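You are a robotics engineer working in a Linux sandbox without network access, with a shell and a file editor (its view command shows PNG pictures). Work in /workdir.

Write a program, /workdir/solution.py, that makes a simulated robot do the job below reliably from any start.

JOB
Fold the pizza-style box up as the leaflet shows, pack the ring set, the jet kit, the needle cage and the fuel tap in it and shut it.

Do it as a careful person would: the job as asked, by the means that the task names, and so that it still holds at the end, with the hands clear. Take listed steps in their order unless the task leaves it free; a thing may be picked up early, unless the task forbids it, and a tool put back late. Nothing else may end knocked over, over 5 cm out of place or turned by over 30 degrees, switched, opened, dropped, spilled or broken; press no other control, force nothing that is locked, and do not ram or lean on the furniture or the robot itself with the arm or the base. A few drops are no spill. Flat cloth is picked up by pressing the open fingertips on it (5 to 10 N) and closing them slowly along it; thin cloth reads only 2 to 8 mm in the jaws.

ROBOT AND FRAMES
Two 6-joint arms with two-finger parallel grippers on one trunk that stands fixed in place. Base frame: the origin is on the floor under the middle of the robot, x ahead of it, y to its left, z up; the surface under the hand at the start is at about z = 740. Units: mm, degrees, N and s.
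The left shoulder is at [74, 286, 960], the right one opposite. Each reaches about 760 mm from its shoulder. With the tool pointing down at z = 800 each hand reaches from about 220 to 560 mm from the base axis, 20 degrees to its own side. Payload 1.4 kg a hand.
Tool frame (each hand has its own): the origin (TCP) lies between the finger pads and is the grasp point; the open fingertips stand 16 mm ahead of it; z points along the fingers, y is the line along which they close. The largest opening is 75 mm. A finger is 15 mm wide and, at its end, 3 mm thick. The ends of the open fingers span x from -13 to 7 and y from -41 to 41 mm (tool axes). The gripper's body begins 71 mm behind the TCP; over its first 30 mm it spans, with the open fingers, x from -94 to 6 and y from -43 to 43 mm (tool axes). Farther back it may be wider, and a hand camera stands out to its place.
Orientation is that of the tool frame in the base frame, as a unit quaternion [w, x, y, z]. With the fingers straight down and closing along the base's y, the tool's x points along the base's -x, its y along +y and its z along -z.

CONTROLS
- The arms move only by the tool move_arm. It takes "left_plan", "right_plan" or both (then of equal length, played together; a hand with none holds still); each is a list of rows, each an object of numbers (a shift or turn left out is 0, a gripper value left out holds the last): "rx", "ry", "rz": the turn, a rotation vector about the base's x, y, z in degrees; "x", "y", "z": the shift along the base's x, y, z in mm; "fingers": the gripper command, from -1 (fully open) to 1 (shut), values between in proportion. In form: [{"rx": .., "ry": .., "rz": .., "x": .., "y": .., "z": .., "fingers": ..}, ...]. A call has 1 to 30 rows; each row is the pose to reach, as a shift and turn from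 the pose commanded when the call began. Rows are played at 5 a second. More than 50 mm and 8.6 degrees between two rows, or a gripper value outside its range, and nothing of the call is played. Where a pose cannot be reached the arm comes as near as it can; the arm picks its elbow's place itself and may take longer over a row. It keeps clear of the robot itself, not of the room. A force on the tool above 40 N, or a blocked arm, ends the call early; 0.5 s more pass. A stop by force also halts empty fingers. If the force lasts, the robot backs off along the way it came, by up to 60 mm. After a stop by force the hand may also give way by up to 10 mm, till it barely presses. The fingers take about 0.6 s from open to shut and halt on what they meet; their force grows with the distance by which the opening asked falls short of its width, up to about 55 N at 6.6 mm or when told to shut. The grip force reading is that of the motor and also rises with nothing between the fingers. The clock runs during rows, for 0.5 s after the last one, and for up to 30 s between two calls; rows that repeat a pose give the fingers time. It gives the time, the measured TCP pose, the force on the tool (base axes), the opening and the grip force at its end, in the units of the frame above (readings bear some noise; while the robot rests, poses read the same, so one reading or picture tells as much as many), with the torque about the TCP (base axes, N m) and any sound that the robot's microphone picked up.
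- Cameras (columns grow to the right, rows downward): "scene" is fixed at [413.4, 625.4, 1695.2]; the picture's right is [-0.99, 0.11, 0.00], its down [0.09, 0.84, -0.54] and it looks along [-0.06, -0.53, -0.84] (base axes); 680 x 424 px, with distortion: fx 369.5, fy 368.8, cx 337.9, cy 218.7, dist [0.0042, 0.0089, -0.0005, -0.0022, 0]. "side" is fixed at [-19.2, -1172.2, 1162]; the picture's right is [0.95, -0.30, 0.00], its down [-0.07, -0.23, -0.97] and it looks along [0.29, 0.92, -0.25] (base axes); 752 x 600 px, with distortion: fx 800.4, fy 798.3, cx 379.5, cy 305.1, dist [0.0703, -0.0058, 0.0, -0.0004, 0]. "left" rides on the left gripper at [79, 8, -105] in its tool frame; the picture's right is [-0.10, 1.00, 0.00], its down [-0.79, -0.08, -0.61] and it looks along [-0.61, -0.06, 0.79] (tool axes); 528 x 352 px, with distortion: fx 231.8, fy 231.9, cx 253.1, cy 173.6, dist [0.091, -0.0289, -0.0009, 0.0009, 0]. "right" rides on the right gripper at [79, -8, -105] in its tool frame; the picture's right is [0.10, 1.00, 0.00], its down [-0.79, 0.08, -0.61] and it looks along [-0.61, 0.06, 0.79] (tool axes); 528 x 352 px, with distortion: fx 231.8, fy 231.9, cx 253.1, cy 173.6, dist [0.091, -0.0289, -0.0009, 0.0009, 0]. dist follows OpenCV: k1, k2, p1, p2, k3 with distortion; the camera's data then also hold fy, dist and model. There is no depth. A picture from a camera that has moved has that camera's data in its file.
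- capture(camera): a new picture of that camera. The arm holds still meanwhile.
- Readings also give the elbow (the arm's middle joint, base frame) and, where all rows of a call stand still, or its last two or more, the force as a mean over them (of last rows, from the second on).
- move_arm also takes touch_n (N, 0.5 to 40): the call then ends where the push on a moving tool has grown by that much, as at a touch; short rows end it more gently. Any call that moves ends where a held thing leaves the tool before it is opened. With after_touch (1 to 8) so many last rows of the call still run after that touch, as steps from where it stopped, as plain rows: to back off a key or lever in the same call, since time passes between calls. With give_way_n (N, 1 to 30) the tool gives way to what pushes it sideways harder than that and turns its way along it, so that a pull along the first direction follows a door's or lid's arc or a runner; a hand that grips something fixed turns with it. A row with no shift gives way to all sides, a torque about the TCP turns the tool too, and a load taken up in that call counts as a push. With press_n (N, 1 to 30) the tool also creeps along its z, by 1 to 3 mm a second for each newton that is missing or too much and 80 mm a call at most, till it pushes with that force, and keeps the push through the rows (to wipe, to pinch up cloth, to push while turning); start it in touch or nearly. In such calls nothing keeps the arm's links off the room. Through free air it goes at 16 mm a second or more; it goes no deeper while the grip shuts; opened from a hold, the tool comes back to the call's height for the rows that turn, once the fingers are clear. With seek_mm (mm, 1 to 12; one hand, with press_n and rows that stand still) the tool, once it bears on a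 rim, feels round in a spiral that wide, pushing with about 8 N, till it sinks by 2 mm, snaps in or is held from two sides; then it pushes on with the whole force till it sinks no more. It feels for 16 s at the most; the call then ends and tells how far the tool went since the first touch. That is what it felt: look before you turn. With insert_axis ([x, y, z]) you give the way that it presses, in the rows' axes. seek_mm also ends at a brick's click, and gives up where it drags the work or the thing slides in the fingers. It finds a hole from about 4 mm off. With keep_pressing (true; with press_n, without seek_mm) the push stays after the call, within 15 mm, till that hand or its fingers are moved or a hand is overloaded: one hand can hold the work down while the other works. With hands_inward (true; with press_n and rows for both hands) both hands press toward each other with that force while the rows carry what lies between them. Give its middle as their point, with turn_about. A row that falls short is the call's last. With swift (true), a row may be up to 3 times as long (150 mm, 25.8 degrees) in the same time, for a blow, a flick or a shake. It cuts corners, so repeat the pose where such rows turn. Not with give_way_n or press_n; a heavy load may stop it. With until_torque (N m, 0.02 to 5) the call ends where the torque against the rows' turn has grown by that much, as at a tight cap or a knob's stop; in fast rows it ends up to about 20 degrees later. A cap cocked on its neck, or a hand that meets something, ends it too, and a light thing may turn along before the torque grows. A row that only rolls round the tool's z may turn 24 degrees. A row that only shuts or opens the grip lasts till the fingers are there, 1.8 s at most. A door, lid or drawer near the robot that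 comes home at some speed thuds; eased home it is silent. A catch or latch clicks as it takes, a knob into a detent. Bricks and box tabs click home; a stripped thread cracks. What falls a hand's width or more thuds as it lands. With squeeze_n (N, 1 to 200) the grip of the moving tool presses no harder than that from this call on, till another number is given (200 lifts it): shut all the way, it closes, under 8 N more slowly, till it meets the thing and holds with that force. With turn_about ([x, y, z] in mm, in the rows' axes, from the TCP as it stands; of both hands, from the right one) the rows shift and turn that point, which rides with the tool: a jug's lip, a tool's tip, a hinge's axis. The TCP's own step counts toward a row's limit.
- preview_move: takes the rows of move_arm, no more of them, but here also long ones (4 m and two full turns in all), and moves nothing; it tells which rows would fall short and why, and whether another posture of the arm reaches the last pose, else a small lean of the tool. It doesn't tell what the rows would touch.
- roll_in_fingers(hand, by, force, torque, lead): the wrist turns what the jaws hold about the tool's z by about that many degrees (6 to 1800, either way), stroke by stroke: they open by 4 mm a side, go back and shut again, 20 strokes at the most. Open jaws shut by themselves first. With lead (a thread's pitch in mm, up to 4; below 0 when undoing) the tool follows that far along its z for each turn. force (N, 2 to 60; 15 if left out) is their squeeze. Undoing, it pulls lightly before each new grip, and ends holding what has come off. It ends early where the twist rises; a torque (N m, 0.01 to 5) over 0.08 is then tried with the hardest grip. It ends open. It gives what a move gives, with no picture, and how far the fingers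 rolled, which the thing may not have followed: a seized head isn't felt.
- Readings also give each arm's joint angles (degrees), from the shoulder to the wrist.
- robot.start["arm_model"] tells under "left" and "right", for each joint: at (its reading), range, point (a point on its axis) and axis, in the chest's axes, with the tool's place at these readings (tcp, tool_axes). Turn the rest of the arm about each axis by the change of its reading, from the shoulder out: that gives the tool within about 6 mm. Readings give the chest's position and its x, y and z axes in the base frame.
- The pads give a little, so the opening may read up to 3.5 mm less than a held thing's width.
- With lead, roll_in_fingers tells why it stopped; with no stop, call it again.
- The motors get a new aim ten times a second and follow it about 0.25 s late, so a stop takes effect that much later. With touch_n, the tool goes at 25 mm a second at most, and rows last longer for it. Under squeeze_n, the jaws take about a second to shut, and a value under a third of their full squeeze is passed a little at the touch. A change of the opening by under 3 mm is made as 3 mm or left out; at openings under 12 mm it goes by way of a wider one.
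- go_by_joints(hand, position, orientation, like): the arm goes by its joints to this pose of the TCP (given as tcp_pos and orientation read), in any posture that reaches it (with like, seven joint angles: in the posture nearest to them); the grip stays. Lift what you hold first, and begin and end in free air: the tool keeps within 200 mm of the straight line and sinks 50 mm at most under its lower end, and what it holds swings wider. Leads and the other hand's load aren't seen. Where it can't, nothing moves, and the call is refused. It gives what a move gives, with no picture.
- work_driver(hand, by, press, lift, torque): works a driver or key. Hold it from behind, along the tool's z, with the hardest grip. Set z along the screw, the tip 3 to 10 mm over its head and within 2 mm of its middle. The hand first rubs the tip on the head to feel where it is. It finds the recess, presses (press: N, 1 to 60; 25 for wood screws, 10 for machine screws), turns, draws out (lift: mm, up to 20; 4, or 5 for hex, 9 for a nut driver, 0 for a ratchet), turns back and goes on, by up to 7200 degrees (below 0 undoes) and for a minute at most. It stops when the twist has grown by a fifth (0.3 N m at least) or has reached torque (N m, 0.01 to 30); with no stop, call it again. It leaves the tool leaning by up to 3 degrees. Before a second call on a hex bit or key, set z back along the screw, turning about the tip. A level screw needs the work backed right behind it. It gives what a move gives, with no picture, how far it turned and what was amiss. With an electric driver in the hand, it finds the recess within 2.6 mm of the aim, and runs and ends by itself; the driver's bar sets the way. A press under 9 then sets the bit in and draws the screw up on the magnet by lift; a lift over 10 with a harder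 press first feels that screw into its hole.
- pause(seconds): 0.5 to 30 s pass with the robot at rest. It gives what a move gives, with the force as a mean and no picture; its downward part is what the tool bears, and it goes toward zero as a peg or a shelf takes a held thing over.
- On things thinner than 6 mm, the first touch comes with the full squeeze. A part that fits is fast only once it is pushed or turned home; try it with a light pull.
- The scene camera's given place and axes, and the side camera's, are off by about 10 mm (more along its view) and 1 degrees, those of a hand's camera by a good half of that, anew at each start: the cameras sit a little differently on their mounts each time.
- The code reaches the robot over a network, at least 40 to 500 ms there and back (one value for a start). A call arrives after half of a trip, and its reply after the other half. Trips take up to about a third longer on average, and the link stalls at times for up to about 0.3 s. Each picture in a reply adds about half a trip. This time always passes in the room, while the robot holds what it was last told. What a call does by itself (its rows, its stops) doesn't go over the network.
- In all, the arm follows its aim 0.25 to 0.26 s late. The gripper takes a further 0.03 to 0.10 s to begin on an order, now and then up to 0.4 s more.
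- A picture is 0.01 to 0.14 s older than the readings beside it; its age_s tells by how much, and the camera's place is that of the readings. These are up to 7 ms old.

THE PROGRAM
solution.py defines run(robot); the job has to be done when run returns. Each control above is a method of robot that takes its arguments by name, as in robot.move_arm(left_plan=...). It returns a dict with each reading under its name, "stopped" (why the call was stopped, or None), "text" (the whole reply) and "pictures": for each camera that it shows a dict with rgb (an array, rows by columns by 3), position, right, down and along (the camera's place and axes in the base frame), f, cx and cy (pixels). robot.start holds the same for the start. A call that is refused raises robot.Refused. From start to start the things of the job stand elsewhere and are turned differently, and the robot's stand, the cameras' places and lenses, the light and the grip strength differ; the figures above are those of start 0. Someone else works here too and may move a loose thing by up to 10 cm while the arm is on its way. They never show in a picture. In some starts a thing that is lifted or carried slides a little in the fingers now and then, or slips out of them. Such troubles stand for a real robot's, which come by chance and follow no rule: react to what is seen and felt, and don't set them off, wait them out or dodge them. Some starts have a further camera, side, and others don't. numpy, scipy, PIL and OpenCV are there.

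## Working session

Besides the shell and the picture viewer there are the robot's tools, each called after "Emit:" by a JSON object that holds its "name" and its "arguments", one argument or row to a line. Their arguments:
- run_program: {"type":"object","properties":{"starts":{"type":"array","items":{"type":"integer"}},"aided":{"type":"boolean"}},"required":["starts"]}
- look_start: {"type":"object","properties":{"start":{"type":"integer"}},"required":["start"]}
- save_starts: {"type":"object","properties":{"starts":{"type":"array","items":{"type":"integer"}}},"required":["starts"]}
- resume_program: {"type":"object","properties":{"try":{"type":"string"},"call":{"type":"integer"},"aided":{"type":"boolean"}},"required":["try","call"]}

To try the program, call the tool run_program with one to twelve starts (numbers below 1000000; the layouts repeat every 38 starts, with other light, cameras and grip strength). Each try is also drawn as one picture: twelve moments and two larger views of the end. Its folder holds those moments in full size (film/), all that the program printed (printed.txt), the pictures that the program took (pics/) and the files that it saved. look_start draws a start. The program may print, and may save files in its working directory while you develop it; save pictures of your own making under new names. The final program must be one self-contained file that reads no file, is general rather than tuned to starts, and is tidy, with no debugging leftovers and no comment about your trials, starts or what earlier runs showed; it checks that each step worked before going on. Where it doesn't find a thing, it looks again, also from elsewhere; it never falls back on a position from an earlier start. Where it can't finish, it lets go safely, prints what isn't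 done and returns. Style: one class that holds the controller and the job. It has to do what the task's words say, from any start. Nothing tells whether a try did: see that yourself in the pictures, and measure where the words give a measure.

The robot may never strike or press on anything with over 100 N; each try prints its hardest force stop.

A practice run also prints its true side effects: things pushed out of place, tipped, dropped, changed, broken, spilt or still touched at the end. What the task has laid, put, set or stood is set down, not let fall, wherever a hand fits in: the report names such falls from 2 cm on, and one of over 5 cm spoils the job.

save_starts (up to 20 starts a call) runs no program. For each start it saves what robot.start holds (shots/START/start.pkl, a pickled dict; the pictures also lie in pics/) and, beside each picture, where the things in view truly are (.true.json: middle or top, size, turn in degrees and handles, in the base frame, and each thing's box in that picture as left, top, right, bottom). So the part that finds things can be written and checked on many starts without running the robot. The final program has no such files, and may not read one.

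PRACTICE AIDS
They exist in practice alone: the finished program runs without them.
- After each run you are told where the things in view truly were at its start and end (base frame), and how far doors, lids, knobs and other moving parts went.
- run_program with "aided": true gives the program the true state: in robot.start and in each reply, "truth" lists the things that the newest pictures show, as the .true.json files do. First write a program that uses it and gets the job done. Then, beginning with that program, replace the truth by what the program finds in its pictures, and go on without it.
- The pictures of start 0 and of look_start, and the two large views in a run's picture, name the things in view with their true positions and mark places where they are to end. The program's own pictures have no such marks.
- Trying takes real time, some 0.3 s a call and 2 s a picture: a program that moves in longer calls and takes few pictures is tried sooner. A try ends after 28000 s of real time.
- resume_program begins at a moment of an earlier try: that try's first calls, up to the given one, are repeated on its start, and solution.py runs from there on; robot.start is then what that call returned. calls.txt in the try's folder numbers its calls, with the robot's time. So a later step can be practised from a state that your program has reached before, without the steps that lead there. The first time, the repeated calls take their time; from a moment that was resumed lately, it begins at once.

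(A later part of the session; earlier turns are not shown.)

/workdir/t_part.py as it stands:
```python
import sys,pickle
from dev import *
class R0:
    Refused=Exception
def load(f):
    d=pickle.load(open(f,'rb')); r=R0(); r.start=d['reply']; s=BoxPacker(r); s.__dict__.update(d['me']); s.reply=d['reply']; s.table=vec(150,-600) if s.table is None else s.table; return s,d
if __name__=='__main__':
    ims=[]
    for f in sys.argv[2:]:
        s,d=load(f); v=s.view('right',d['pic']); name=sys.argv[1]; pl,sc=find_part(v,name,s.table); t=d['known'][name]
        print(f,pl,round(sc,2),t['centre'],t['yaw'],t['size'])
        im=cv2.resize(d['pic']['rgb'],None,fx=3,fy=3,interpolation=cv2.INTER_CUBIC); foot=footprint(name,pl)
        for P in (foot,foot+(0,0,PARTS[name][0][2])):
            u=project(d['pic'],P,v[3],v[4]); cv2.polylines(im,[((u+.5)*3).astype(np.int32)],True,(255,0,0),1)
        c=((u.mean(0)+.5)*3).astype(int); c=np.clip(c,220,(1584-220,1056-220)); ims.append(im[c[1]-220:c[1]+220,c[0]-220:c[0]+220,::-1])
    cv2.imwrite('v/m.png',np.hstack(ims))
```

```bash
cd /workdir && cat src/b_vision.py src/c_control.py
```

```text
# ---------------------------------------------------------------- pictures

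CAMERA_AXES = {h: turn(turn_of(np.array([[-0.098 * s, 0.995, 0], [-0.786, -0.077 * s, -0.613], [-0.61, -0.06 * s, 0.79]]).T))
               for h, s in SIDE.items()}
# Colours, as bounds on their hues less those of the table.
BLUE, BROWN, WHITE = ((-0.16, -0.05, -0.6), (0.13, 0.05, 0.45)), ((0.55, -0.03, -1), (1.1, 0.11, 0.7)), ((0.2, -0.06, 0.25), (0.56, 0.08, 9))
# name: size, the colour of the body, the colour of the label, the place in the box
PARTS = {
    "fuel tap": ((66, 46, 21), WHITE, ((1.05, 0.18, -0.3), (9, 9, 0.9)), (33, 30)),
    "jet kit": ((60, 42, 20), ((0.1, -0.1, -9), (0.45, 0.06, -0.3)), ((-9, -9, -0.7), (-0.2, -0.05, 0.3)), (-35, 32)),
    "needle cage": ((45, 40, 20), ((0.45, 0, -0.9), (0.95, 0.16, 9)), ((0.1, 0.14, -0.4), (0.85, 9, 0.7)), (37, -38)),
    "ring set": ((54, 54, 18), WHITE, ((0.6, -9, -0.6), (9, -0.15, 0.6)), (-30, -36)),
}
FINGER_OUTLINE = np.array([(6, 23, -48.5), (6, 20, -40), (6, 15.8, -30.4), (6, 10.7, -18.3), (6, 7.8, -11), (6, 6.1, -3.2),
                           (6, 3, 15.5), (6, 0, 16.3), (-4.6, 0, 16.3), (-11, 0, 10.2), (-22, 0, -3.8), (-33, 0, -22)])


def project(pic, points, R, c):
    """Pixels of points for a camera with the axes R at c."""
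    local = (points - c) @ R
    x, y = (local[..., i] / np.maximum(local[..., 2], 1e-3) for i in (0, 1))
    k1, k2, p1, p2, _ = pic["dist"]
    r2 = np.minimum(x * x + y * y, 2.6)
    g = 1 + k1 * r2 + k2 * r2 * r2
    return np.stack([(x * g + 2 * p1 * x * y + p2 * (r2 + 2 * x * x)) * pic["f"] + pic["cx"],
                     (y * g + p1 * (r2 + 2 * y * y) + 2 * p2 * x * y) * pic["fy"] + pic["cy"]], -1)


def sample(image, pixels):
    flat = pixels.reshape(len(pixels), -1, 2).astype(np.float32)
    values = cv2.remap(image, flat[..., 0], flat[..., 1], cv2.INTER_LINEAR, borderMode=cv2.BORDER_REPLICATE)
    return values.reshape(*pixels.shape[:-1], *image.shape[2:])


def peaks(values, at, span):
    """Place and height of each row's best peak, with a liking for the middle."""
    rows, best = np.arange(len(values)), np.argmax(values * np.exp(-0.5 * (at / span) ** 2), 1)
    j = np.clip(best, 1, len(at) - 2)
    a, b, c = values[rows, j - 1], values[rows, j], values[rows, j + 1]
    shift = np.clip(0.5 * (a - c) / np.minimum(a - 2 * b + c, -1e-6), -1, 1)
    return at[j] + (at[1] - at[0]) * shift, np.where((j == best) & (b >= a) & (b >= c), b, 0)


def inside(outline, points):
    a, b = np.asarray(outline, float), np.roll(outline, -1, 0)
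    x, y = points[:, :1], points[:, 1:2]
    with np.errstate(all="ignore"):
        crossed = x < a[:, 0] + (y - a[:, 1]) * (b[:, 0] - a[:, 0]) / (b[:, 1] - a[:, 1])
    return (((a[:, 1] > y) != (b[:, 1] > y)) & crossed).sum(1) % 2 == 1


def cast(axes, shifts, c, points):
    """The first panel (or -1) on each ray from c, and its distance as a share of the point's."""
    share, hit = np.full(len(points), np.inf), np.full(len(points), -1)
    for i, (R, shift) in enumerate(zip(axes, shifts)):
        eye, ray = (c - shift) @ R, (points - c) @ R
        with np.errstate(all="ignore"):
            s = (CARD * (eye[2] > CARD / 2) - eye[2]) / ray[:, 2]
            at = eye[:2] + ray[:, :2] * s[:, None]
            near = np.flatnonzero((s > 0) & (s < share) & (at > LOW[i, :2]).all(1) & (at < HIGH[i, :2]).all(1))
        near = near[inside(OUTLINES[i], at[near])]
        for slot in SLOTS if i == 0 else ():
            near = near[~inside(slot, at[near])]
        share[near], hit[near] = s[near], i
    return hit, share


def edge_samples():
    """Points along the panels' outlines and the creases: panel, place, direction and kind."""
    rows, lines = [], []
    for name in CREASES:
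        _, middle, axis, outline = PANELS[name]
        ends = [(vec(*p) - middle) @ axis for p in outline if abs((vec(*p) - middle) @ (-axis[1], axis[0])) < 0.1]
        lines.append(middle + np.outer(np.arange(min(ends), max(ends)), axis))
        if name not in ("wall top", "inner wall"):
            rows += [(NAMES.index(name), *p, *axis, GROOVE) for p in lines[-1][7:-6:9]]
    for i, outline in [*enumerate(OUTLINES), *((0, np.array(slot[::-1], float)) for slot in SLOTS)]:
        for a, b in zip(outline, np.roll(outline, -1, 0)):
            length = np.linalg.norm(b - a)
            n = int((length - 2) / 5)
            for p in (a + unit(b - a) * (1.5 + (k + 0.5) / n * (length - 3)) for k in range(n)):
                rows.append((i, *p, *unit(b - a), FOLD if cdist([p], np.vstack(lines)).min() < 1 else CUT))
    rows = np.array(rows)
    return rows[:, 0].astype(int), rows[:, 1:3], rows[:, 3:5], rows[:, 5]


CUT, FOLD, GROOVE = range(3)
EDGE_PANEL, EDGE_AT, EDGE_WAY, EDGE_KIND = edge_samples()
RIMS = [np.insert(EDGE_AT[EDGE_PANEL == i], 2, CARD / 2, 1) for i in range(len(NAMES))]


def camera_mount(pic, hand, width):
    """A hand camera's axes and place in the tool frame, from the fingers' outline, and the share that fits."""
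    light = cv2.GaussianBlur(np.log(pic["rgb"].astype(np.float32).max(2) + 20), (0, 0), 0.7)
    rows = []
    for s in (-1, 1):
        outline = FINGER_OUTLINE[2:-1] * (1, s, 1) + (0, s * width / 2, 0)
        for a, b in zip(outline, outline[1:]):
            n = max(3, int(np.linalg.norm(b - a) / 2))
            rows += [(*(a + (b - a) * (k + 0.5) / n), *unit(b - a), s) for k in range(n)]
    points, ways, signs = np.split(np.array(rows), [3, 6], 1)

    def pose(x):
        return turn(x[3:]) @ CAMERA_AXES[hand], vec(79, 8 * SIDE[hand], -105) + x[:3]

    def seen(x):
        u = project(pic, points, *pose(x))
        return u, unit(project(pic, points + ways, *pose(x)) - u)[:, ::-1] * (-1, 1) * signs

    grid = [np.r_[CAMERA_AXES[hand] @ d, 0, 0, 0] for d in product(*[np.arange(-12, 13, step) for step in (1.5, 1.5, 4)])]
    u, normal = np.array([project(pic, points, *pose(x)) for x in grid]), seen(np.zeros(6))[1]
    x = grid[np.argmax(np.minimum(sample(light, u + 2 * normal) - sample(light, u - 2 * normal), 0.4).sum(1))]
    prior = np.diag(vec(6, 6, 6, 0.3, 0.3, 0.3) ** -2)
    for span in (4, 3, 2):
        (u, normal), at = seen(x), np.arange(-span - 1, span + 1.1, 0.5)
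        profile = np.exp(sample(light, u[:, None] + normal[:, None] * at[:, None]))
        offset, height = peaks(profile[:, 4:] - profile[:, :-4], at[2:-2], span)
        found = u + normal * offset[:, None]
        for _ in range(3):
            miss, *nudged = (((project(pic, points, *pose(x + e)) - found) * normal).sum(1)[height > 6]
                             for e in np.vstack([np.zeros(6), np.eye(6) * 0.05]))
            J, weight = (np.array(nudged) - miss).T / 0.05, 2 / (1 + (miss / 0.7) ** 2)
            x = x - np.linalg.solve(J.T @ (J * weight[:, None]) + prior, J.T @ (weight * miss) + prior @ x)
    return pose(x), (abs(miss) < 0.8).sum() / len(points)


def own_hand_mask(pic, mount, width):
    """Where a hand camera sees its own fingers and gripper."""
    mask = np.zeros(pic["rgb"].shape[:2], np.uint8)
    shapes = [np.vstack([(6, 24, -70), FINGER_OUTLINE, (-58, 0, -40), (6, 0, -70)]) * (1, s, 1) + (0, s * width / 2, 0) for s in (-1, 1)]
    shapes.append(np.array([(6, s * y, z) for s in (-1, 1) for y, z in ((66, -66), (66, -85), (60, -100))[::s]]))
    for shape in shapes:
        cv2.fillPoly(mask, [project(pic, shape, *mount).astype(np.int32)], 1)
    mask[315:, 60:470] = 1
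    return cv2.dilate(mask, np.ones((7, 7), np.uint8))



def hues(rgb):
    """Logarithmic red over blue, green over the mean of both, and brightness."""
    r, g, b = np.moveaxis(np.log(rgb.astype(np.float32) + 10), -1, 0)
    return np.dstack([r - b, g - (r + b) / 2, (r + g + b) / 3])


def within(values, bounds):
    return ((values > bounds[0]) & (values < bounds[1])).all(-1)


def grid(low, high, step):
    """Places on the table's plane; rows run along x and columns along y."""
    return np.dstack(np.meshgrid(*(np.arange(a, b, step, float) for a, b in zip(low, high)), indexing="ij"))


def shadow(shapes, eye, z, step):
    """The outline that flat shapes cast from an eye on a level plane: a mask, and the place of its first cell."""
    flat = [(eye + (s - eye) * ((z - eye[2]) / np.minimum(s[:, 2:] - eye[2], -40)))[:, :2] for s in shapes]
    low, high = np.vstack(flat).min(0) - 5 * step, np.vstack(flat).max(0) + 5 * step
    mask = np.zeros(np.ceil((high - low) / step).astype(int), np.uint8)
    for outline in flat:
        cv2.fillPoly(mask, [np.round((outline - low)[:, ::-1] / step * 16).astype(np.int32)], 1, shift=4)
    return mask, low


def overlap(field, mask):
    """The sum of a field under a mask, for each cell that the mask's first cell may lie on."""
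    return cv2.filter2D(field.astype(np.float32), -1, mask.astype(np.float32), anchor=(0, 0), borderType=cv2.BORDER_CONSTANT)


def footprint(name, place, margin=0):
    """The corners of a part's underside, for its place (x, y, turn) on the table."""
    half = vec(*PARTS[name][0][:2], 0) / 2 + (margin, margin, 0)
    return half * np.array([(1, 1, 0), (-1, 1, 0), (-1, -1, 0), (1, -1, 0)]) @ rz(place[2]).T + (*place[:2], TABLE)


def top_view(view, places, z):
    """A view's hues at these places of a level plane, and which of them it shows."""
    pic, tones, hidden, R, c = view
    points = np.dstack([places, np.full(places.shape[:2], z)])
    u, local = project(pic, points, R, c), (points - c) @ R
    shown = (np.hypot(local[..., 0], local[..., 1]) < 1.55 * local[..., 2]) & within(u, (1, vec(*hidden.shape[::-1]) - 2))
    return sample(tones, u), shown & (sample(hidden, u) < 0.5)


def find_part(view, name, corner):
    """A part's place (x, y, turn) beyond the table's corner in a view, and how well its outline and colours fit there."""
    size, body, label, _ = PARTS[name]
    top, best, eye = TABLE + size[2], (None, 0), view[-1]
    places = grid(corner - 10, (800, 300), 2.5)
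    tones, shown = top_view(view, places, top)
    seeds = cv2.GaussianBlur((within(tones, label) & shown).astype(np.float32), (0, 0), 5)
    seeds *= np.sqrt(cv2.GaussianBlur((within(tones, body) & shown).astype(np.float32), (0, 0), 8))
    for _ in range(3):
        _, height, _, (column, row) = cv2.minMaxLoc(seeds)
        if height < 0.03:
            break
        cv2.circle(seeds, (column, row), 22, 0, -1)
        seed = places[row, column]
        near = grid(seed - 110, seed + 110, 1.5)
        tones, shown = top_view(view, near, top)
        marked = within(tones, label) * shown
        own = marked | within(tones, body)
        shaded = own | within(tones, (vec(*body[0]) - (0.08, 0, 1.3), body[1])) & ~within(tones, BLUE)
        plain = within(tones, BLUE) | within(tones, BROWN) & ~own
        inner, outer = (0.4 + 0.1 * own + 0.5 * shaded - 1.4 * plain) * shown, (1.0 * plain - 0.5 * own - 0.5 * shaded) * shown

        def fit(angle, middle):
            foot = footprint(name, (*middle, angle))
            lid = foot + (0, 0, size[2])
            faces = [lid] + [np.array([foot[i - 1], foot[i], lid[i], lid[i - 1]]) for i in range(4)]
            mask, first = shadow(faces, eye, top, 1.5)
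            ring = cv2.dilate(mask, np.ones((9, 9), np.uint8)) - mask
            score = (overlap(inner, mask) + 0.7 * overlap(outer, ring)) / (mask.sum() + 0.7 * ring.sum())
            middles = middle + near - first
            _, score, _, (j, i) = cv2.minMaxLoc(score * np.minimum(overlap(marked, mask) / 50, 1) * (middles > corner + 5).all(-1))
            return vec(*middles[i, j], angle), score

        place = max((fit(a, seed) for a in range(0, 180, 10)), key=lambda found: found[1])[0]
        best = max([best] + [fit(place[2] + a, place[:2]) for a in np.arange(-9, 10, 1.5)], key=lambda found: found[1])
    return best

# ---------------------------------------------------------------- the controller and the job

# What is estimated: the box's pose, each arm's joint and place errors, and the creases' angles.
BOX, PLACE = np.arange(6), np.array([0, 1, 5])
ERRORS = {"left": np.arange(6, 15), "right": np.arange(15, 24)}
ANGLE = {name: 24 + i for i, name in enumerate(CREASES)}
DOUBT = np.r_[30, 30, 0.3, 0.05, 0.05, 8, np.tile([1.2, 1.5, 1.5, 2.5, 2.5, 2.5, 2, 2, 2], 2), np.full(len(CREASES), 0.2)]


class Unfinished(Exception):
    """A step of the job could not be done."""


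class BoxPacker:
    def __init__(self, robot):
        self.robot, self.reply = robot, robot.start
        self.state, self.cov = np.zeros(len(DOUBT)), np.diag(DOUBT ** 2)
        self.state[:3] = 400, 100, TABLE
        self.mount = {h: (CAMERA_AXES[h], vec(79, 8 * SIDE[h], -105)) for h in HANDS}
        self.sent = {h: self.reading(h) for h in HANDS}     # the pose last commanded
        self.aim = {h: self.joints(h) for h in HANDS}       # the joint readings last aimed at
        self.way = {h: np.zeros(6) for h in HANDS}          # the way each joint last went
        self.load = {h: np.zeros(6) for h in HANDS}         # the push last asked for, and its place in the tool frame
        self.adrift = dict.fromkeys(HANDS, 0.0)             # the variance that a stop has left in the commanded joints
        self.holder = None                                  # the hand that holds the box still
        self.locked = False                                 # whether the front wall's tabs are home
        self.table = vec(150, -600)                         # the near edge and the right end of the table
        self.leaflet = np.zeros((0, 3))                     # points on the leaflet's face
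        self.parts = {}                                     # where each part was last seen or set down
        self.blue = {}                                      # the table's hues in each camera

    # ------------------------------------------------------------ where things are

    def reading(self, hand):
        w, x, y, z = self.reply[hand + "_orientation"]
        return vec(*self.reply[hand + "_tcp_pos"]), Rotation.from_quat([x, y, z, w]).as_matrix()

    def joints(self, hand):
        return inverse(hand, *self.reading(hand))[0]

    def width(self, hand):
        return self.reply[hand + "_width"]

    def box(self):
        return self.state[:3].copy(), rz(self.state[5]) @ ry(self.state[4]) @ rx(self.state[3])

    def angles(self):
        return {name: self.state[i] for name, i in ANGLE.items()}

    def arm(self, hand, q=None):
        """Like forward, but where the arm truly is when its joints read q."""
        error = self.state[ERRORS[hand]]
        p, R, places, axes = forward(hand, (self.joints(hand) - SLACK * self.way[hand] if q is None else q) + error[:6])
        return p + error[6:], R, places + error[6:], axes

    def pose(self, hand, q=None):
        """The tool's true pose in the box frame."""
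        return self.in_box(*self.arm(hand, q)[:2])

    def in_box(self, p, R):
        """A pose of the base frame in the box frame."""
        origin, axes = self.box()
        return (p - origin) @ axes, axes.T @ R

    def solve(self, hand, p, R):
        """The joint readings for a true pose in the box frame, and their room."""
        (origin, axes), error = self.box(), self.state[ERRORS[hand]]
        q = inverse(hand, origin + axes @ p - error[6:], axes @ R)
        return q[0] - error[:6], q[1]

    def doubt(self, indices, spread):
        self.cov[indices, indices] += np.square(spread)

    def expect(self, name, angle, spread):
        """Forgets what was known about a crease's angle."""
        i = ANGLE[name]
        self.state[i], self.cov[i], self.cov[:, i] = angle, 0, 0
        self.cov[i, i] = spread ** 2

    # ------------------------------------------------------------ moving

    def give(self, hand, q, load):
        """How far the joints yield to a push (box frame) at a place on the tool."""
        p, R, places, axes = forward(hand, q)
        return np.degrees(np.cross(axes, p + R @ load[3:] - places) @ (self.box()[1] @ load[:3]) / 1000 / STIFFNESS)

    def commands(self, hand, path, loads, rows):
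        """The poses to command so that the soft joints, with their friction and the load, follow a path."""
        poses, last, way = [], self.joints(hand) - SLACK * self.way[hand], np.zeros(6)
        for i in range(rows):
            q, load = path[min(i, len(path) - 1)], loads[min(i, len(loads) - 1)]
            moves = abs(q - last) > 0.05
            way, last = np.where(moves, np.sign(q - last), way), np.where(moves, q, last)
            places, give = forward(hand, q)[2], self.give(hand, q, load)
            burden = 0.022 * np.linalg.norm((places[3] + places[4] - 2 * places[1])[:2]) / 2 - give[1]
            command = q + SAG + (FRICTION + SLACK + vec(0, 0.1, 0, 0, 0, 0) * abs(burden)) * way + give
            poses.append(forward(hand, np.clip(command, LIMITS[:, 0] + 0.5, LIMITS[:, 1] - 0.5))[:2])
        self.aim[hand], self.load[hand], self.way[hand] = q, load, np.where(way != 0, way, self.way[hand])
        return poses

    def play(self, paths, widths={}, loads={}, rest=1, free=False, **options):
        """Plays paths of joint readings with their openings and loads; False if the robot cut them short."""
        rows, start = max(map(len, paths.values())) + rest, {h: self.joints(h) for h in paths}
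        poses = {h: [self.sent[h]] + self.commands(h, path, np.atleast_2d(loads.get(h, self.load[h])), rows)
                 for h, path in paths.items()}
        steps = []
        for i in range(rows):
            moves = {h: (*P[i], P[i + 1][0] - P[i][0], turn_of(P[i + 1][1] @ P[i][1].T)) for h, P in poses.items()}
            n = 1 + int(max(max(np.linalg.norm(shift) / 49, np.linalg.norm(rot) / 8.5) for _, _, shift, rot in moves.values()))
            steps += [(i, {h: (p + shift * k / n, turn(rot * k / n) @ R) for h, (p, R, shift, rot) in moves.items()})
                      for k in range(1, n + 1)]
        whole = True
        while steps and whole:
            part, steps, plans = steps[:30], steps[30:], {}
            before = dict(self.sent)
            for h in paths:
                (p0, R0), plans[h + "_plan"] = self.sent[h], []
                for i, step in part:
                    row = dict(zip(("x", "y", "z", "rx", "ry", "rz"), np.r_[step[h][0] - p0, turn_of(step[h][1] @ R0.T)].tolist()))
                    if widths.get(h) is not None:
                        row["fingers"] = float(np.clip(1 - 2 * np.take(widths[h], i, mode="clip") / OPEN, -1, 1))
                    plans[h + "_plan"].append(row)
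                self.sent[h] = part[-1][1][h]
            self.reply = self.robot.move_arm(**plans, **options)
            short = re.search(r"out of reach.*?row (\d+).*?short by ([\d.]+)", self.reply["text"])
            whole = not (self.reply["stopped"] or short)
            if self.reply["stopped"]:
                self.resume(*HANDS)
            elif short:
                for h in paths:
                    (p, R), (p1, _) = ([before[h]] + [step[h] for _, step in part])[int(short[1]) - 1:][:2]
                    self.resume(h)
                    self.sent[h] = p + (p1 - p) * max(0, 1 - float(short[2]) / (np.linalg.norm(p1 - p) + 0.1)), R
        for h in paths:
            moved = np.minimum(abs(self.joints(h) - start[h]), 30)
            self.doubt(ERRORS[h][:6], np.sqrt(0.003 * moved + 0.0001 * moved ** 2) + np.minimum(moved, 0.3) * vec(2, 2, 2, 4, 4, 4) / 10)
            if free and rest and np.linalg.norm(self.sent[h][0] - self.reading(h)[0]) > 45:
                self.resume(h)
                whole = False
            if free and whole and rest and self.adrift[h] > 0.01:
                gain = self.adrift[h] / (self.adrift[h] + 0.05 + 0.1 * (moved.max() > 12))
                short = (self.aim[h] + SLACK * self.way[h] - self.joints(h)) * (moved > 0.1)
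                self.sent[h] = forward(h, inverse(h, *self.sent[h])[0] - gain * short)[:2]
                self.adrift[h] *= 1 - gain
        return whole

    def follow(self, hand, poses, width=None, load=None, **options):
        """Moves one hand through poses in the box frame."""
        return self.play({hand: [self.nearest(hand, *pose) for pose in poses]}, {hand: width},
                         {} if load is None else {hand: load}, **options)

    def grip(self, hand, width, squeeze=200):
        """Moves the fingers alone and returns their opening."""
        self.reply = self.robot.move_arm(**{hand + "_plan": [{"fingers": 1 - 2 * width / OPEN}]}, squeeze_n=squeeze)
        if self.reply["stopped"]:
            self.resume(*HANDS)
        return self.width(hand)

    def resume(self, *hands):
        """Takes up the measured poses as the commanded ones, as the robot does after a stop."""
        for h in hands:
            self.sent[h], self.aim[h], self.adrift[h], self.load[h] = self.reading(h), self.joints(h), 4.0, np.zeros(6)

    def steer(self, hand, poses, widths, loads, ends):
        """Like follow, but in parts that end at these rows; each part makes up for the lag that the last one left."""
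        offset = np.zeros(3)
        for a, b in zip((0, *ends), (*ends, len(poses))):
            self.follow(hand, [(p + offset, R) for p, R in poses[a:b]], widths[a:b], loads[a:b])
            offset = np.clip(offset + 0.7 * (poses[b - 1][0] - self.pose(hand)[0]), -10, 10)

    def line(self, start, end, step=30):
        (p0, R0), (p, R) = start, end
        rot = turn_of(R @ R0.T)
        n = 1 + int(max(np.linalg.norm(p - p0), 5 * np.linalg.norm(rot)) / step)
        return [(p0 + (p - p0) * k / n, turn(rot * k / n) @ R0) for k in range(1, n + 1)]

    def go(self, hand, p, R, width=None, load=None, step=30, **options):
        return self.follow(hand, self.line(self.pose(hand, self.aim[hand]), (p, R), step), width, load, **options)

    def nearest(self, hand, p, R):
        """Joint readings that put the tool at p, leaning it outward from R as far as that needs."""
        q, room = self.solve(hand, p, R)
        if room > 0:
            return q
        level = self.box()[1].T @ forward(hand, q)[3][1]
        tries = [self.solve(hand, p, turn(-level * lean) @ R) for lean in range(0, 61, 4)]
        return next((q for q, room in tries if room > 2), max(tries, key=lambda t: t[1])[0])

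    # ------------------------------------------------------------ keeping clear

    def obstacles(self, angles={}, touched=()):
        """The raised panels, with these angles changed, and the parts: axes, shifts, bounds, rim points, and which may be touched."""
        blocks = []
        for i, (R, shift) in enumerate(zip(*frames({**self.angles(), **angles}))):
            rim = RIMS[i] @ R.T + shift
            if rim[:, 2].max() > 6:
                blocks.append((R, shift, LOW[i], HIGH[i], NAMES[i] in touched, rim))
        for name, place in self.parts.items():
            if name not in touched:
                (shift, R), corner = self.in_box(vec(*place[:2], TABLE), rz(place[2])), vec(*PARTS[name][0]) * (0.5, 0.5, 1)
                rim = np.array(list(product((-1, -0.5, 0, 0.5, 1), (-1, 0, 1), (1,)))) * corner @ R.T + shift
                blocks.append((R, shift, corner * (-1, -1, 0), corner, False, rim))
        *columns, rims = zip(*blocks, (np.eye(3), np.zeros(3), LOW[0] - 99 * UP, HIGH[0] - 99 * UP, False, -99 * UP[None]))
        return (*map(np.array, columns), np.vstack(rims), np.repeat(columns[-1], [len(rim) for rim in rims]))

    def clearance(self, hand, q, width, obstacles):
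        """The room round a hand to the table, the box and what stands near; the fingers' ends need less."""
        p, R = self.pose(hand, q)
        axes, shifts, low, high, touched, rims, rim_touched = obstacles
        own = hand_points(width)
        points, rims = own @ R.T + p, (rims - p) @ R
        room = (points[8:, 2] + np.interp(own[8:, 2], (-20, 10), (0, 12))).min()
        gaps = box_distance((points - shifts[:, None]) @ axes, low[:, None], high[:, None])
        for gap, z, touch in ((gaps, own[:, 2], touched[:, None]), (hand_distance(rims, width) - CARD / 2, rims[:, 2], rim_touched)):
            room = min(room, (gap + np.where(touch, np.interp(z, (-45, -15), (3, 25)), np.interp(z, (-30, 10), (-4, 0)))).min())
        centres, radii = balls(hand, q)
        return min(room, body_gap(hand, q, width), (cdist(self.leaflet, centres) - radii).min(initial=99) - 10)

    def rate(self, hand, poses, widths, obstacles, press=0):
        """How well a hand can take these poses: the least of its margins, counted up to what is ample, and its joints."""
        path, worst = [], 12
        for pose in poses:
            q, room = self.solve(hand, *pose)
            path.append(q)
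            worst = min(worst, room * 1.5 - 3)
            if worst <= 0:
                return worst, path
        for i, q in enumerate(path):
            width = np.take(widths, i, mode="clip")
            worst = worst > 0 and min(worst, self.clearance(hand, q, width, obstacles[min(i, len(obstacles) - 1)]))
            if press and worst > 0:
                worst = min(worst, body_gap(hand, q + self.give(hand, q, vec(0, 0, -press, 0, 0, TIP)), width))
        return worst, path

    def route(self, hand, goal, height):
        """Joint path up to a height, across and down to the goal."""
        ends = []
        for q in (self.aim[hand], goal):
            p, R = self.pose(hand, q)
            n = int(np.ceil(max(0, height - p[2]) / 35))
            ends.append([q] + [self.nearest(hand, p + UP * (height - p[2]) * k / n, R) for k in range(1, n + 1)])
        a, b = ends[0][-1], ends[1][-1]
        (p0, R0), (p1, R1) = forward(hand, a)[:2], forward(hand, b)[:2]
        n = 1 + int(max(np.linalg.norm(p1 - p0) / 42, np.linalg.norm(turn_of(R1 @ R0.T)) / 7.5, abs(b - a).max() / 8))
        across = list(np.linspace(a, b, n + 1)[1:])
        return ends[0][1:] + across + ends[1][-2::-1], across[:-1]

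    def park(self, hand):
        pose = self.in_box(vec(300, 400 * SIDE[hand], TABLE + 190), ry(-15) @ DOWN)
        self.travel(hand, self.nearest(hand, *pose), rest=0, alone=True)

    def make_room(self, hand, path):
        """Parks the other hand if it is near this hand's path."""
        other = OTHER[hand]
        if min(gap_between(balls(hand, q), balls(other, self.aim[other])) for q in path) < 45:
            self.let_go()
            self.park(other)

    def travel(self, hand, goal, width=None, rest=2, alone=False, later=()):
        """Brings a hand to these joint readings over everything in the way, first parking the other hand if it is near."""
        if self.holder == hand:
            self.holder = None
        opening = self.width(hand) if width is None else width
        near = np.linalg.norm(self.pose(hand, goal)[0] - self.pose(hand)[0]) < 80 and abs(goal - self.aim[hand]).max() < 30
        best, obstacles = None, self.obstacles()
        for height in (0,) * bool(near) + (85, 120, 170, 230, 290):
            path, across = self.route(hand, goal, height)
            room = min([25] + [self.clearance(hand, q, max(opening, self.width(hand)), obstacles) for q in across])
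            if best is None or room > best[0]:
                best = room, path
            if room > 10:
                break
        path = best[1]
        if not alone and self.holder is None:
            self.make_room(hand, [*path, *later])
        widths = None if width is None else [self.width(hand)] * min(2, len(path) - 1) + [width]
        return self.play({hand: path}, {hand: widths}, {hand: np.zeros(6)}, rest=rest, free=True)
```

```bash
cd /workdir && cat dev.py sim.py t_fit.py t_edge.py t_worst.py
```

```text
from sol import *
import sol,pickle,time,json,inspect,copy
np.set_printoptions(precision=1,suppress=True,linewidth=200)
SH={'left side':'LS','right side':'RS','left front ear':'LFE','right front ear':'RFE','left back ear':'LBE','right back ear':'RBE','front wall':'FW','wall top':'WT','inner wall':'IW','back wall':'BW','lid':'LID','left lid wing':'LW','right lid wing':'RW','lid flap':'FL'}
def log(*a):
    with open('log.txt','a') as f: print(' '.join(' '.join(map(str,a)).split()).replace('[ ','['),file=f)
class Spy:
    def __init__(s,r): s.r=r; s.n=0; s.start=r.start; s.Refused=r.Refused; s.truth={}; s.take(r.start)
    def take(s,rep):
        s.now={t['name']:t for t in rep.get('truth',[])}; s.truth.update(s.now); return rep
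    def __getattr__(s,k):
        def f(**kw):
            s.n+=1; return s.take(getattr(s.r,k)(**kw))
        return f
def outline(s,name,pic,sc=2):
    im=cv2.resize(pic['rgb'],None,fx=sc,fy=sc,interpolation=cv2.INTER_CUBIC); R,c,_=s.camera(name); A,S=s.panels()
    for P,Rp,t in zip(OUTLINES,A,S):
        Q=np.vstack([np.linspace(a,b,max(2,int(np.linalg.norm(a-b)/2))) for a,b in zip(P,np.roll(P,-1,0))])
        X=np.c_[Q,np.full(len(Q),3.*(((c-t)@Rp)[2]>1.5))]@Rp.T+t; vis=cast(A,S,c,X)[1]>.985
        for u in project(pic,X[vis&(((X-c)@R)[:,2]>20)],R,c).clip(-999,2000): cv2.circle(im,tuple(int(v) for v in ((u+.5)*sc-.5)*16),8,(255,0,0),-1,cv2.LINE_AA,4)
    return im[...,::-1]
def caller(): return next((f.function for f in inspect.stack(0)[2:] if f.function not in('follow','go','play','steer','look','fit','approach')),'')
def slim(r): return {k:v for k,v in r.items() if k not in('pictures','truth')}
class Dev(BoxPacker):
    aid=True
    def __init__(s,robot):
        super().__init__(Spy(robot)); s.old={}; log('start',time.strftime('%H:%M:%S'))
    def tang(s,t=None):
        t=s.robot.truth if t is None else t; return {k:t['pizza-style box '+k]['now'] for k in SH if 'pizza-style box '+k in t}
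    def tbox(s):
        b=s.robot.truth.get('pizza-style box'); return b and vec(*b['centre'][:2],b['yaw'])
    def usetruth(s):
        s.state[PLACE]=s.tbox(); s.cov[PLACE]=0; s.cov[:,PLACE]=0; s.cov[PLACE,PLACE]=.5
        for k,v in s.tang(s.robot.now).items(): s.expect(k,v,.5)
    def status(s):
        b=s.robot.truth.get('pizza-style box'); t=s.tang(); ch={k:v for k,v in t.items() if abs(v-s.old.get(k,0))>1.4}; s.old.update(ch); out='|'
        if b and abs(s.tbox()-s.old.get('box',0)).max()>1.5: s.old['box']=s.tbox(); out+=f" {b['centre'][0]:.0f} {b['centre'][1]:.0f} {b['yaw']:.0f}"
        if b and b['tilt']: out+=' t%d'%b['tilt']
        for k in PARTS:
            if k in s.robot.now:
                v=vec(*s.robot.now[k]['centre'],s.robot.now[k]['yaw'],s.robot.now[k]['tilt'])
                if k in s.old and abs(v-s.old[k]).max()>2.5: out+=f' {k[:4]}{v.round()}'.replace('. ',' ').replace('.]',']')
                if k not in s.old or abs(v-s.old[k]).max()>2.5: s.old[k]=v
        return out+' '+' '.join(f'{SH[k]}={v:.0f}' for k,v in ch.items())
    def play(s,paths,*a,**k):
        tag=caller(); ok=super().play(paths,*a,**k); L=s.reply; msg=f"{s.robot.n} {L['t']:.0f}s {tag}"; B=s.box()[1]
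        for h in paths:
            p,R=s.pose(h); g,G=s.pose(h,s.aim[h]); msg+=f" {h[0]}:{p.round()} e{(p-g).round()} a{turn_of(R@G.T).round()} F{(vec(*L[h+'_force'])@B).round()} w{L[h+'_width']:.0f}/{L[h+'_finger_force']:.0f} D{np.linalg.norm(s.sent[h][0]-s.reading(h)[0]):.0f}".replace('. ',' ').replace('.]',']').replace('-0 ','0 ').replace('-0]','0]')
        extra=[l[:130] for l in L['text'].split('\n') if not l.startswith(('t:','left_','right_','chest','left joints allow','right joints allow','stops so far'))]
        log(msg,s.status(),extra or ''); return ok
    def note(s,*a): log('  ',*a)
    def capture(s,name):
        pic=super().capture(name); s.shot=s.robot.n
        if name in HANDS: pickle.dump(dict(name=name,tag=caller(),pic=pic,me=s.dump(),reply=slim(s.reply),box=s.tbox(),ang=s.tang(s.robot.now),truth=s.robot.now,known=s.robot.truth),open(f'look{s.robot.n:03d}.pkl','wb'))
        return pic
    def fit(s,name,pic,*a,**k):
        if s.aid: s.usetruth()
        before=s.pose(name)[0]; r=super().fit(name,pic,*a,**k); t=s.tang(s.robot.now)
        log(s.robot.n,' look',name[0],f'{r[0].sum()}/{r[1].sum()}','d',(s.pose(name)[0]-before).round(),*(['boxerr',(s.state[PLACE]-s.tbox()).round()] if s.tbox() is not None and not s.aid else []),*[f'{SH[k]}={s.angles()[k]:.0f}({v:.0f})' for k,v in t.items() if abs(v-s.angles()[k])>2.5],s.status())
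        cv2.imwrite(f'look{s.robot.n:03d}.jpg',outline(s,name,pic,1.5)); return r
    def choose(s,options,what):
        o=super().choose(options,what); log('  choose',what,len(options),round(max(x[0] for x in options),1),*[np.round(x[0]) if isinstance(x,tuple) and np.ndim(x[0])==1 else x[:3] if isinstance(x,tuple) else round(x) if isinstance(x,float) else x for x in [*o,*getattr(o[0],'args',[])[1:2]] if isinstance(x,(str,float,int,tuple))]); return o
    def dump(s): return copy.deepcopy({k:v for k,v in s.__dict__.items() if k not in('robot','reply')})
    def mark(s,name):
        pickle.dump((s.dump(),s.robot.n,s.robot.truth,slim(s.reply)),open(f'{name}.pkl','wb')); log('MARK',name,'call',s.robot.n,f"{s.reply['t']:.0f}s",time.strftime('%H:%M:%S'),s.tbox(),*[f'{SH[k]}={v:.0f}' for k,v in s.tang().items() if abs(v)>2])
    def load_me(s,d):
        s.__dict__.update(copy.deepcopy(d))
        if len(s.state)==50: k=np.r_[0:24,36:50]; s.state=s.state[k]; s.cov=s.cov[np.ix_(k,k)]; s.leaflet=np.zeros((0,3))
    def restore(s,f):
        d,s.robot.n,t,s.reply=pickle.load(open('/workdir/runs/'+f+'.pkl','rb')); s.load_me(d); s.robot.truth={**t,**s.robot.truth}
    def relook(s,f):
        d=pickle.load(open('/workdir/runs/'+f+'.pkl','rb')); s.load_me(d['me']); s.reply=d['reply']; s.robot.n=int(f[-3:]); s.robot.truth={**d['truth'],**s.robot.truth}; s.robot.now=d['truth']; s.fit(d['name'],d['pic'])
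    def snap(s,*cams):
        for c in cams:
            pic=s.capture(c); keep=s.state.copy(),s.cov.copy(); s.usetruth(); cv2.imwrite(f'look{s.robot.n:03d}.jpg',outline(s,c,pic,1.5) if c in HANDS else pic['rgb'][...,::-1]); s.state,s.cov=keep
    def job(s,first=None,last=None):
        import traceback
        on=first is None
        try:
            for f in s.steps():
                on=on or f.__name__==first
                if on: f(); s.mark(f.__name__)
                if f.__name__==last: break
            log('END ok')
        except Unfinished as e: log('END FAIL',e)
        except Exception: log('END CRASH',traceback.format_exc())
"""kinematic stand-in for the robot: checks that the planning code runs"""
from dev import *
import glob
class Fake:
    class Refused(Exception): pass
    def __init__(s,n):
        s.start=pickle.load(open(f'/workdir/shots/{n}/start.pkl','rb')); s.start['truth']=[t for f in glob.glob(f'/workdir/shots/{n}/pics/*.true.json') for t in json.load(open(f))['things']]; s.t=0; s.lay=n
class Dry(Dev):
    aid=False; held=3
    def play(s,paths,widths={},loads={},rest=1,**k):
        tag=caller(); s.reply=dict(s.reply); s.robot.r.t+=.8+.2*(rest+max(map(len,paths.values()))); s.reply['t']=s.robot.r.t; s.reply['text']='click'
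        for h,P in paths.items():
            jump=abs(np.diff([s.aim[h],*P],axis=0)).max()
            p,R=forward(h,P[-1])[:2]; s.aim[h]=P[-1]; s.reply[h+'_tcp_pos']=p; s.reply[h+'_orientation']=np.roll(Rotation.from_matrix(R).as_quat(),1)
            if widths.get(h) is not None and tag!='set_down': s.reply[h+'_width']=min(75,np.ravel(widths[h])[-1])
            if h in loads: s.load[h]=np.atleast_2d(loads[h])[-1]
            m=min((np.minimum(q-LIMITS[:,0],LIMITS[:,1]-q)).min() for q in P); g=min(gap_between(balls(h,q),balls(OTHER[h],s.aim[OTHER[h]])) for q in P); O=s.obstacles(); clr=min(s.clearance(h,q,s.width(h),O) for q in P[:-2] or P)
            log(f'{s.robot.r.t:.0f}',tag,h,len(P),s.pose(h)[0].round(),P[-1].round(),'room',round(m),'gap',round(g),'clr',round(clr),'jump',round(jump),'!!'*bool(m<0 or g<15 or jump>30 or tag=='travel' and clr<0))
        return True
    def look(s,*a,**k): s.robot.r.t+=1; return np.ones(15)*50,np.ones(15)*50
    def fold_flat(s,name,goal,*a):
        if name=="wall top": s.state[ANGLE[name]]=12
        try: super().fold_flat(name,goal,*a)
        except Unfinished as e:
            if 'reach' in str(e): raise
    def expect(s,n,a,sp): super().expect(n,a+5*(n in STRADDLE or 'ear' in n)*(sp>6),sp)
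    def grip(s,h,w,*a):
        s.reply[h+'_width']=max(w,s.held if caller()=='move_part' else 3); return s.width(h)
    def plan_move(s,*a):
        p=super().plan_move(*a); s.held=p and p[1]; return p
    def sight(s,n,*a): return 0
    def survey(s):
        s.spread(STANCES[1]); s.load_tab()
    def load_tab(s):
        import os; f=f'/workdir/v/tab{s.robot.r.lay}.pkl'
        s.state[PLACE]=s.tbox(); T=s.robot.truth; s.parts={k:vec(*T[k]['centre'][:2],T[k]['yaw']) for k in PARTS}
        if os.path.exists(f): d=pickle.load(open(f,'rb')); s.table,s.leaflet=d['table'],d['leaflet']
        else: s.table=vec(260 if s.robot.r.lay==29 else 200,min(-400,min(p[1] for p in s.parts.values())-90))
    def snap(s,*a): pass
    def mark(s,n): log('MARK',n,s.state[PLACE],round(s.robot.r.t))
def one(n):
    import os; os.makedirs(f'/tmp/d{n}',exist_ok=True); os.chdir(f'/tmp/d{n}'); open('log.txt','w'); t=time.time(); s=Dry(Fake(n)); s.job()
    L=open('log.txt').read().split('\n'); M=[l for l in L if l.startswith('MARK')]
    return f"{n} {time.time()-t:.0f}s {M[-1] if M else ''} {[l[-400:] for l in L if l.startswith('END')]} !!={[' '.join(l.split()[1:3])+' '+l[l.index('room'):-3] for l in L if l.endswith('!!')][:4]}"
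if __name__=='__main__':
    import sys; from multiprocessing import Pool
    with Pool(2) as p:
        for r in p.imap(one,list(map(int,sys.argv[1:]))): print(r,flush=True)
import glob,os,sys,collections
from t_part import *
from multiprocessing import Pool
def guesses(s,d,sd):
    G=[]
    if d['tag']=='fold_flat':
        for k in sd:
            if sd[k]>11 and k not in FRONT: G+=[{k:a} for a in range(0,100,14)]
    if d['tag']=='turn_ear':
        for k in sd:
            if sd[k]>9 and 'ear' in k: G+=[{k:a} for a in (0,20,40,55,70,105)]
    if d['tag']=='roll_over' and not s.locked: G+=[dict(zip(FRONT,(90,71,108,90,90)))]
    return G
def one(f):
    s,d=load(f)
    if d['tag'] in('sight','survey','snap','<dictcomp>'): return None
    h=d['name']; prior=s.angles(); sd={k:np.sqrt(s.cov[i,i]) for k,i in ANGLE.items()}; t=time.time(); r=s.locate(h,d['pic'],guesses(s,d,sd)); t=time.time()-t
    a=s.angles(); post={k:np.sqrt(s.cov[i,i]) for k,i in ANGLE.items()}; p,R=s.pose(h); bx=s.state[PLACE]-d['box']
    if len(sys.argv)>2: cv2.imwrite('/tmp/fit_'+f[5:-4].replace('/','_')+'.jpg',outline(s,h,d['pic'],1.3))
    ref=f[:-4]+'.ref'
    if not os.path.exists(ref):
        z,_=load(f); z.state[PLACE]=d['box']; z.cov[PLACE]=0; z.cov[:,PLACE]=0; z.cov[PLACE,PLACE]=.5
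        for k,v in d['ang'].items(): z.expect(k,v,.5)
        g=z.fit(h,d['pic'],z.layers(h,d['pic'])); pickle.dump((*z.pose(h),g),open(ref,'wb'))
    P,Q,g=pickle.load(open(ref,'rb'))
    return dict(f=f[5:-4],tag=d['tag'],h=h,dp=np.linalg.norm(p-P),da=np.linalg.norm(turn_of(R@Q.T)),bx=bx,t=t,share=r,n=g[1],ref=g[0]/(g[1]+5),
      ang={k:(prior[k],sd[k],a[k],post[k],v) for k,v in d['ang'].items() if sd[k]>1 or abs(a[k]-v)>2.5})
if __name__=='__main__':
    fs=sorted(f for g in sys.argv[1].split(',') for f in glob.glob('runs/'+g+'.pkl'))
    with Pool(2) as p: R=[r for r in p.map(one,fs,4) if r]
    pickle.dump(R,open('/tmp/fit.pkl','wb'))
    print(len(R),'t',np.mean([r['t'] for r in R]).round(2),'dp',np.percentile([r['dp'] for r in R],(50,90,97,100)),'ref',100*np.percentile([r['ref'] for r in R],(0,3,10,50)),'share',100*np.percentile([r['share'] for r in R],(0,3,10,50)))
    G=collections.defaultdict(list)
    for r in R:
        for k,v in r['ang'].items(): G[(r['tag'],SH[k].lstrip('LR') if k!='lid' else 'LID',v[1]>3)].append((v[2]-v[4],v[0]-v[4],v[3]))
    for k,e in sorted(G.items()):
        e=np.array(e)
        if k[2] or (abs(e[:,0])>3).any(): print(*k,len(e),'bias',np.median(e[:,0]).round(1),'err',np.percentile(abs(e[:,0]),(50,90,100)),'prior',np.percentile(e[:,1],(0,50,100)),'sd',np.percentile(e[:,2],(50,100)),'n>4',(abs(e[:,0])>4).sum())
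import sys,inspect,sol
from t_part import *
def grab(s,h,pic,span=3):
    box={}
    def prof(fr,ev,arg):
        if ev=='return' and fr.f_code.co_name=='match_edges': box.update(fr.f_locals)
    sys.setprofile(prof); s.match_edges(h,pic,s.layers(h,pic),span); sys.setprofile(None); return box
def truthfit(s,d):
    s.state[PLACE]=d['box']; s.cov[PLACE]=0; s.cov[:,PLACE]=0; s.cov[PLACE,PLACE]=.5
    for k,v in d['ang'].items(): s.expect(k,v,.5)
    return s.fit(d['name'],d['pic'],s.layers(d['name'],d['pic']))
if __name__=='__main__':
    ims=[]; sc=1.4
    for f in sys.argv[2:]:
        s,d=load('runs/'+f+'.pkl'); h=d['name']
        if sys.argv[1]=='t': g=truthfit(s,d)
        else:
            import t_fit; g=s.locate(h,d['pic'],t_fit.guesses(s,d,{k:np.sqrt(s.cov[i,i]) for k,i in ANGLE.items()}))
        B=grab(s,h,d['pic']); im=cv2.resize(d['pic']['rgb'],None,fx=sc,fy=sc,interpolation=cv2.INTER_CUBIC)
        ok=B['keep']&(abs(B['offset'])<2)
        print(f,np.round(g,2),{k:(int((B[k]&ok).sum()),int((B[k]&(B['trust']>0)).sum()),np.median(B['offset'][B[k]&ok]).round(1) if (B[k]&ok).any() else 0) for k in('rim','stripe','groove')})
        for i in np.flatnonzero(B['trust']>0):
            col=(255,0,0) if not ok[i] else (0,255,0) if B['rim'][i] else (0,255,255) if B['stripe'][i] else (255,255,0)
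            cv2.circle(im,tuple(int(v) for v in ((B['u'][i]+.5)*sc-.5)*16),20,col,-1,cv2.LINE_AA,4)
        ims.append(im[:440,:,::-1])
    while len(ims)%2: ims.append(ims[0]*0)
    cv2.imwrite('v/m.png',np.vstack([np.hstack(ims[i:i+2]) for i in range(0,len(ims),2)]))
import pickle,sys,numpy as np
from dev import SH
R=pickle.load(open('/tmp/fit.pkl','rb')); th=float(sys.argv[2]) if len(sys.argv)>2 else 4
for r in R:
    if sys.argv[1]=='dp':
        if r['dp']>th: print(r['f'],r['tag'],r['h'],round(r['dp']),r['bx'].round(),round(r['share'],2),r['n'])
        continue
    for k,v in r['ang'].items():
        if SH[k] in sys.argv[1].split(',') and abs(v[2]-v[4])>th and v[1]>1: print(r['f'],r['tag'],r['h'],SH[k],'prior %.0f±%.0f est %.0f±%.0f true %.0f'%v,'share',round(r['share'],2))
```

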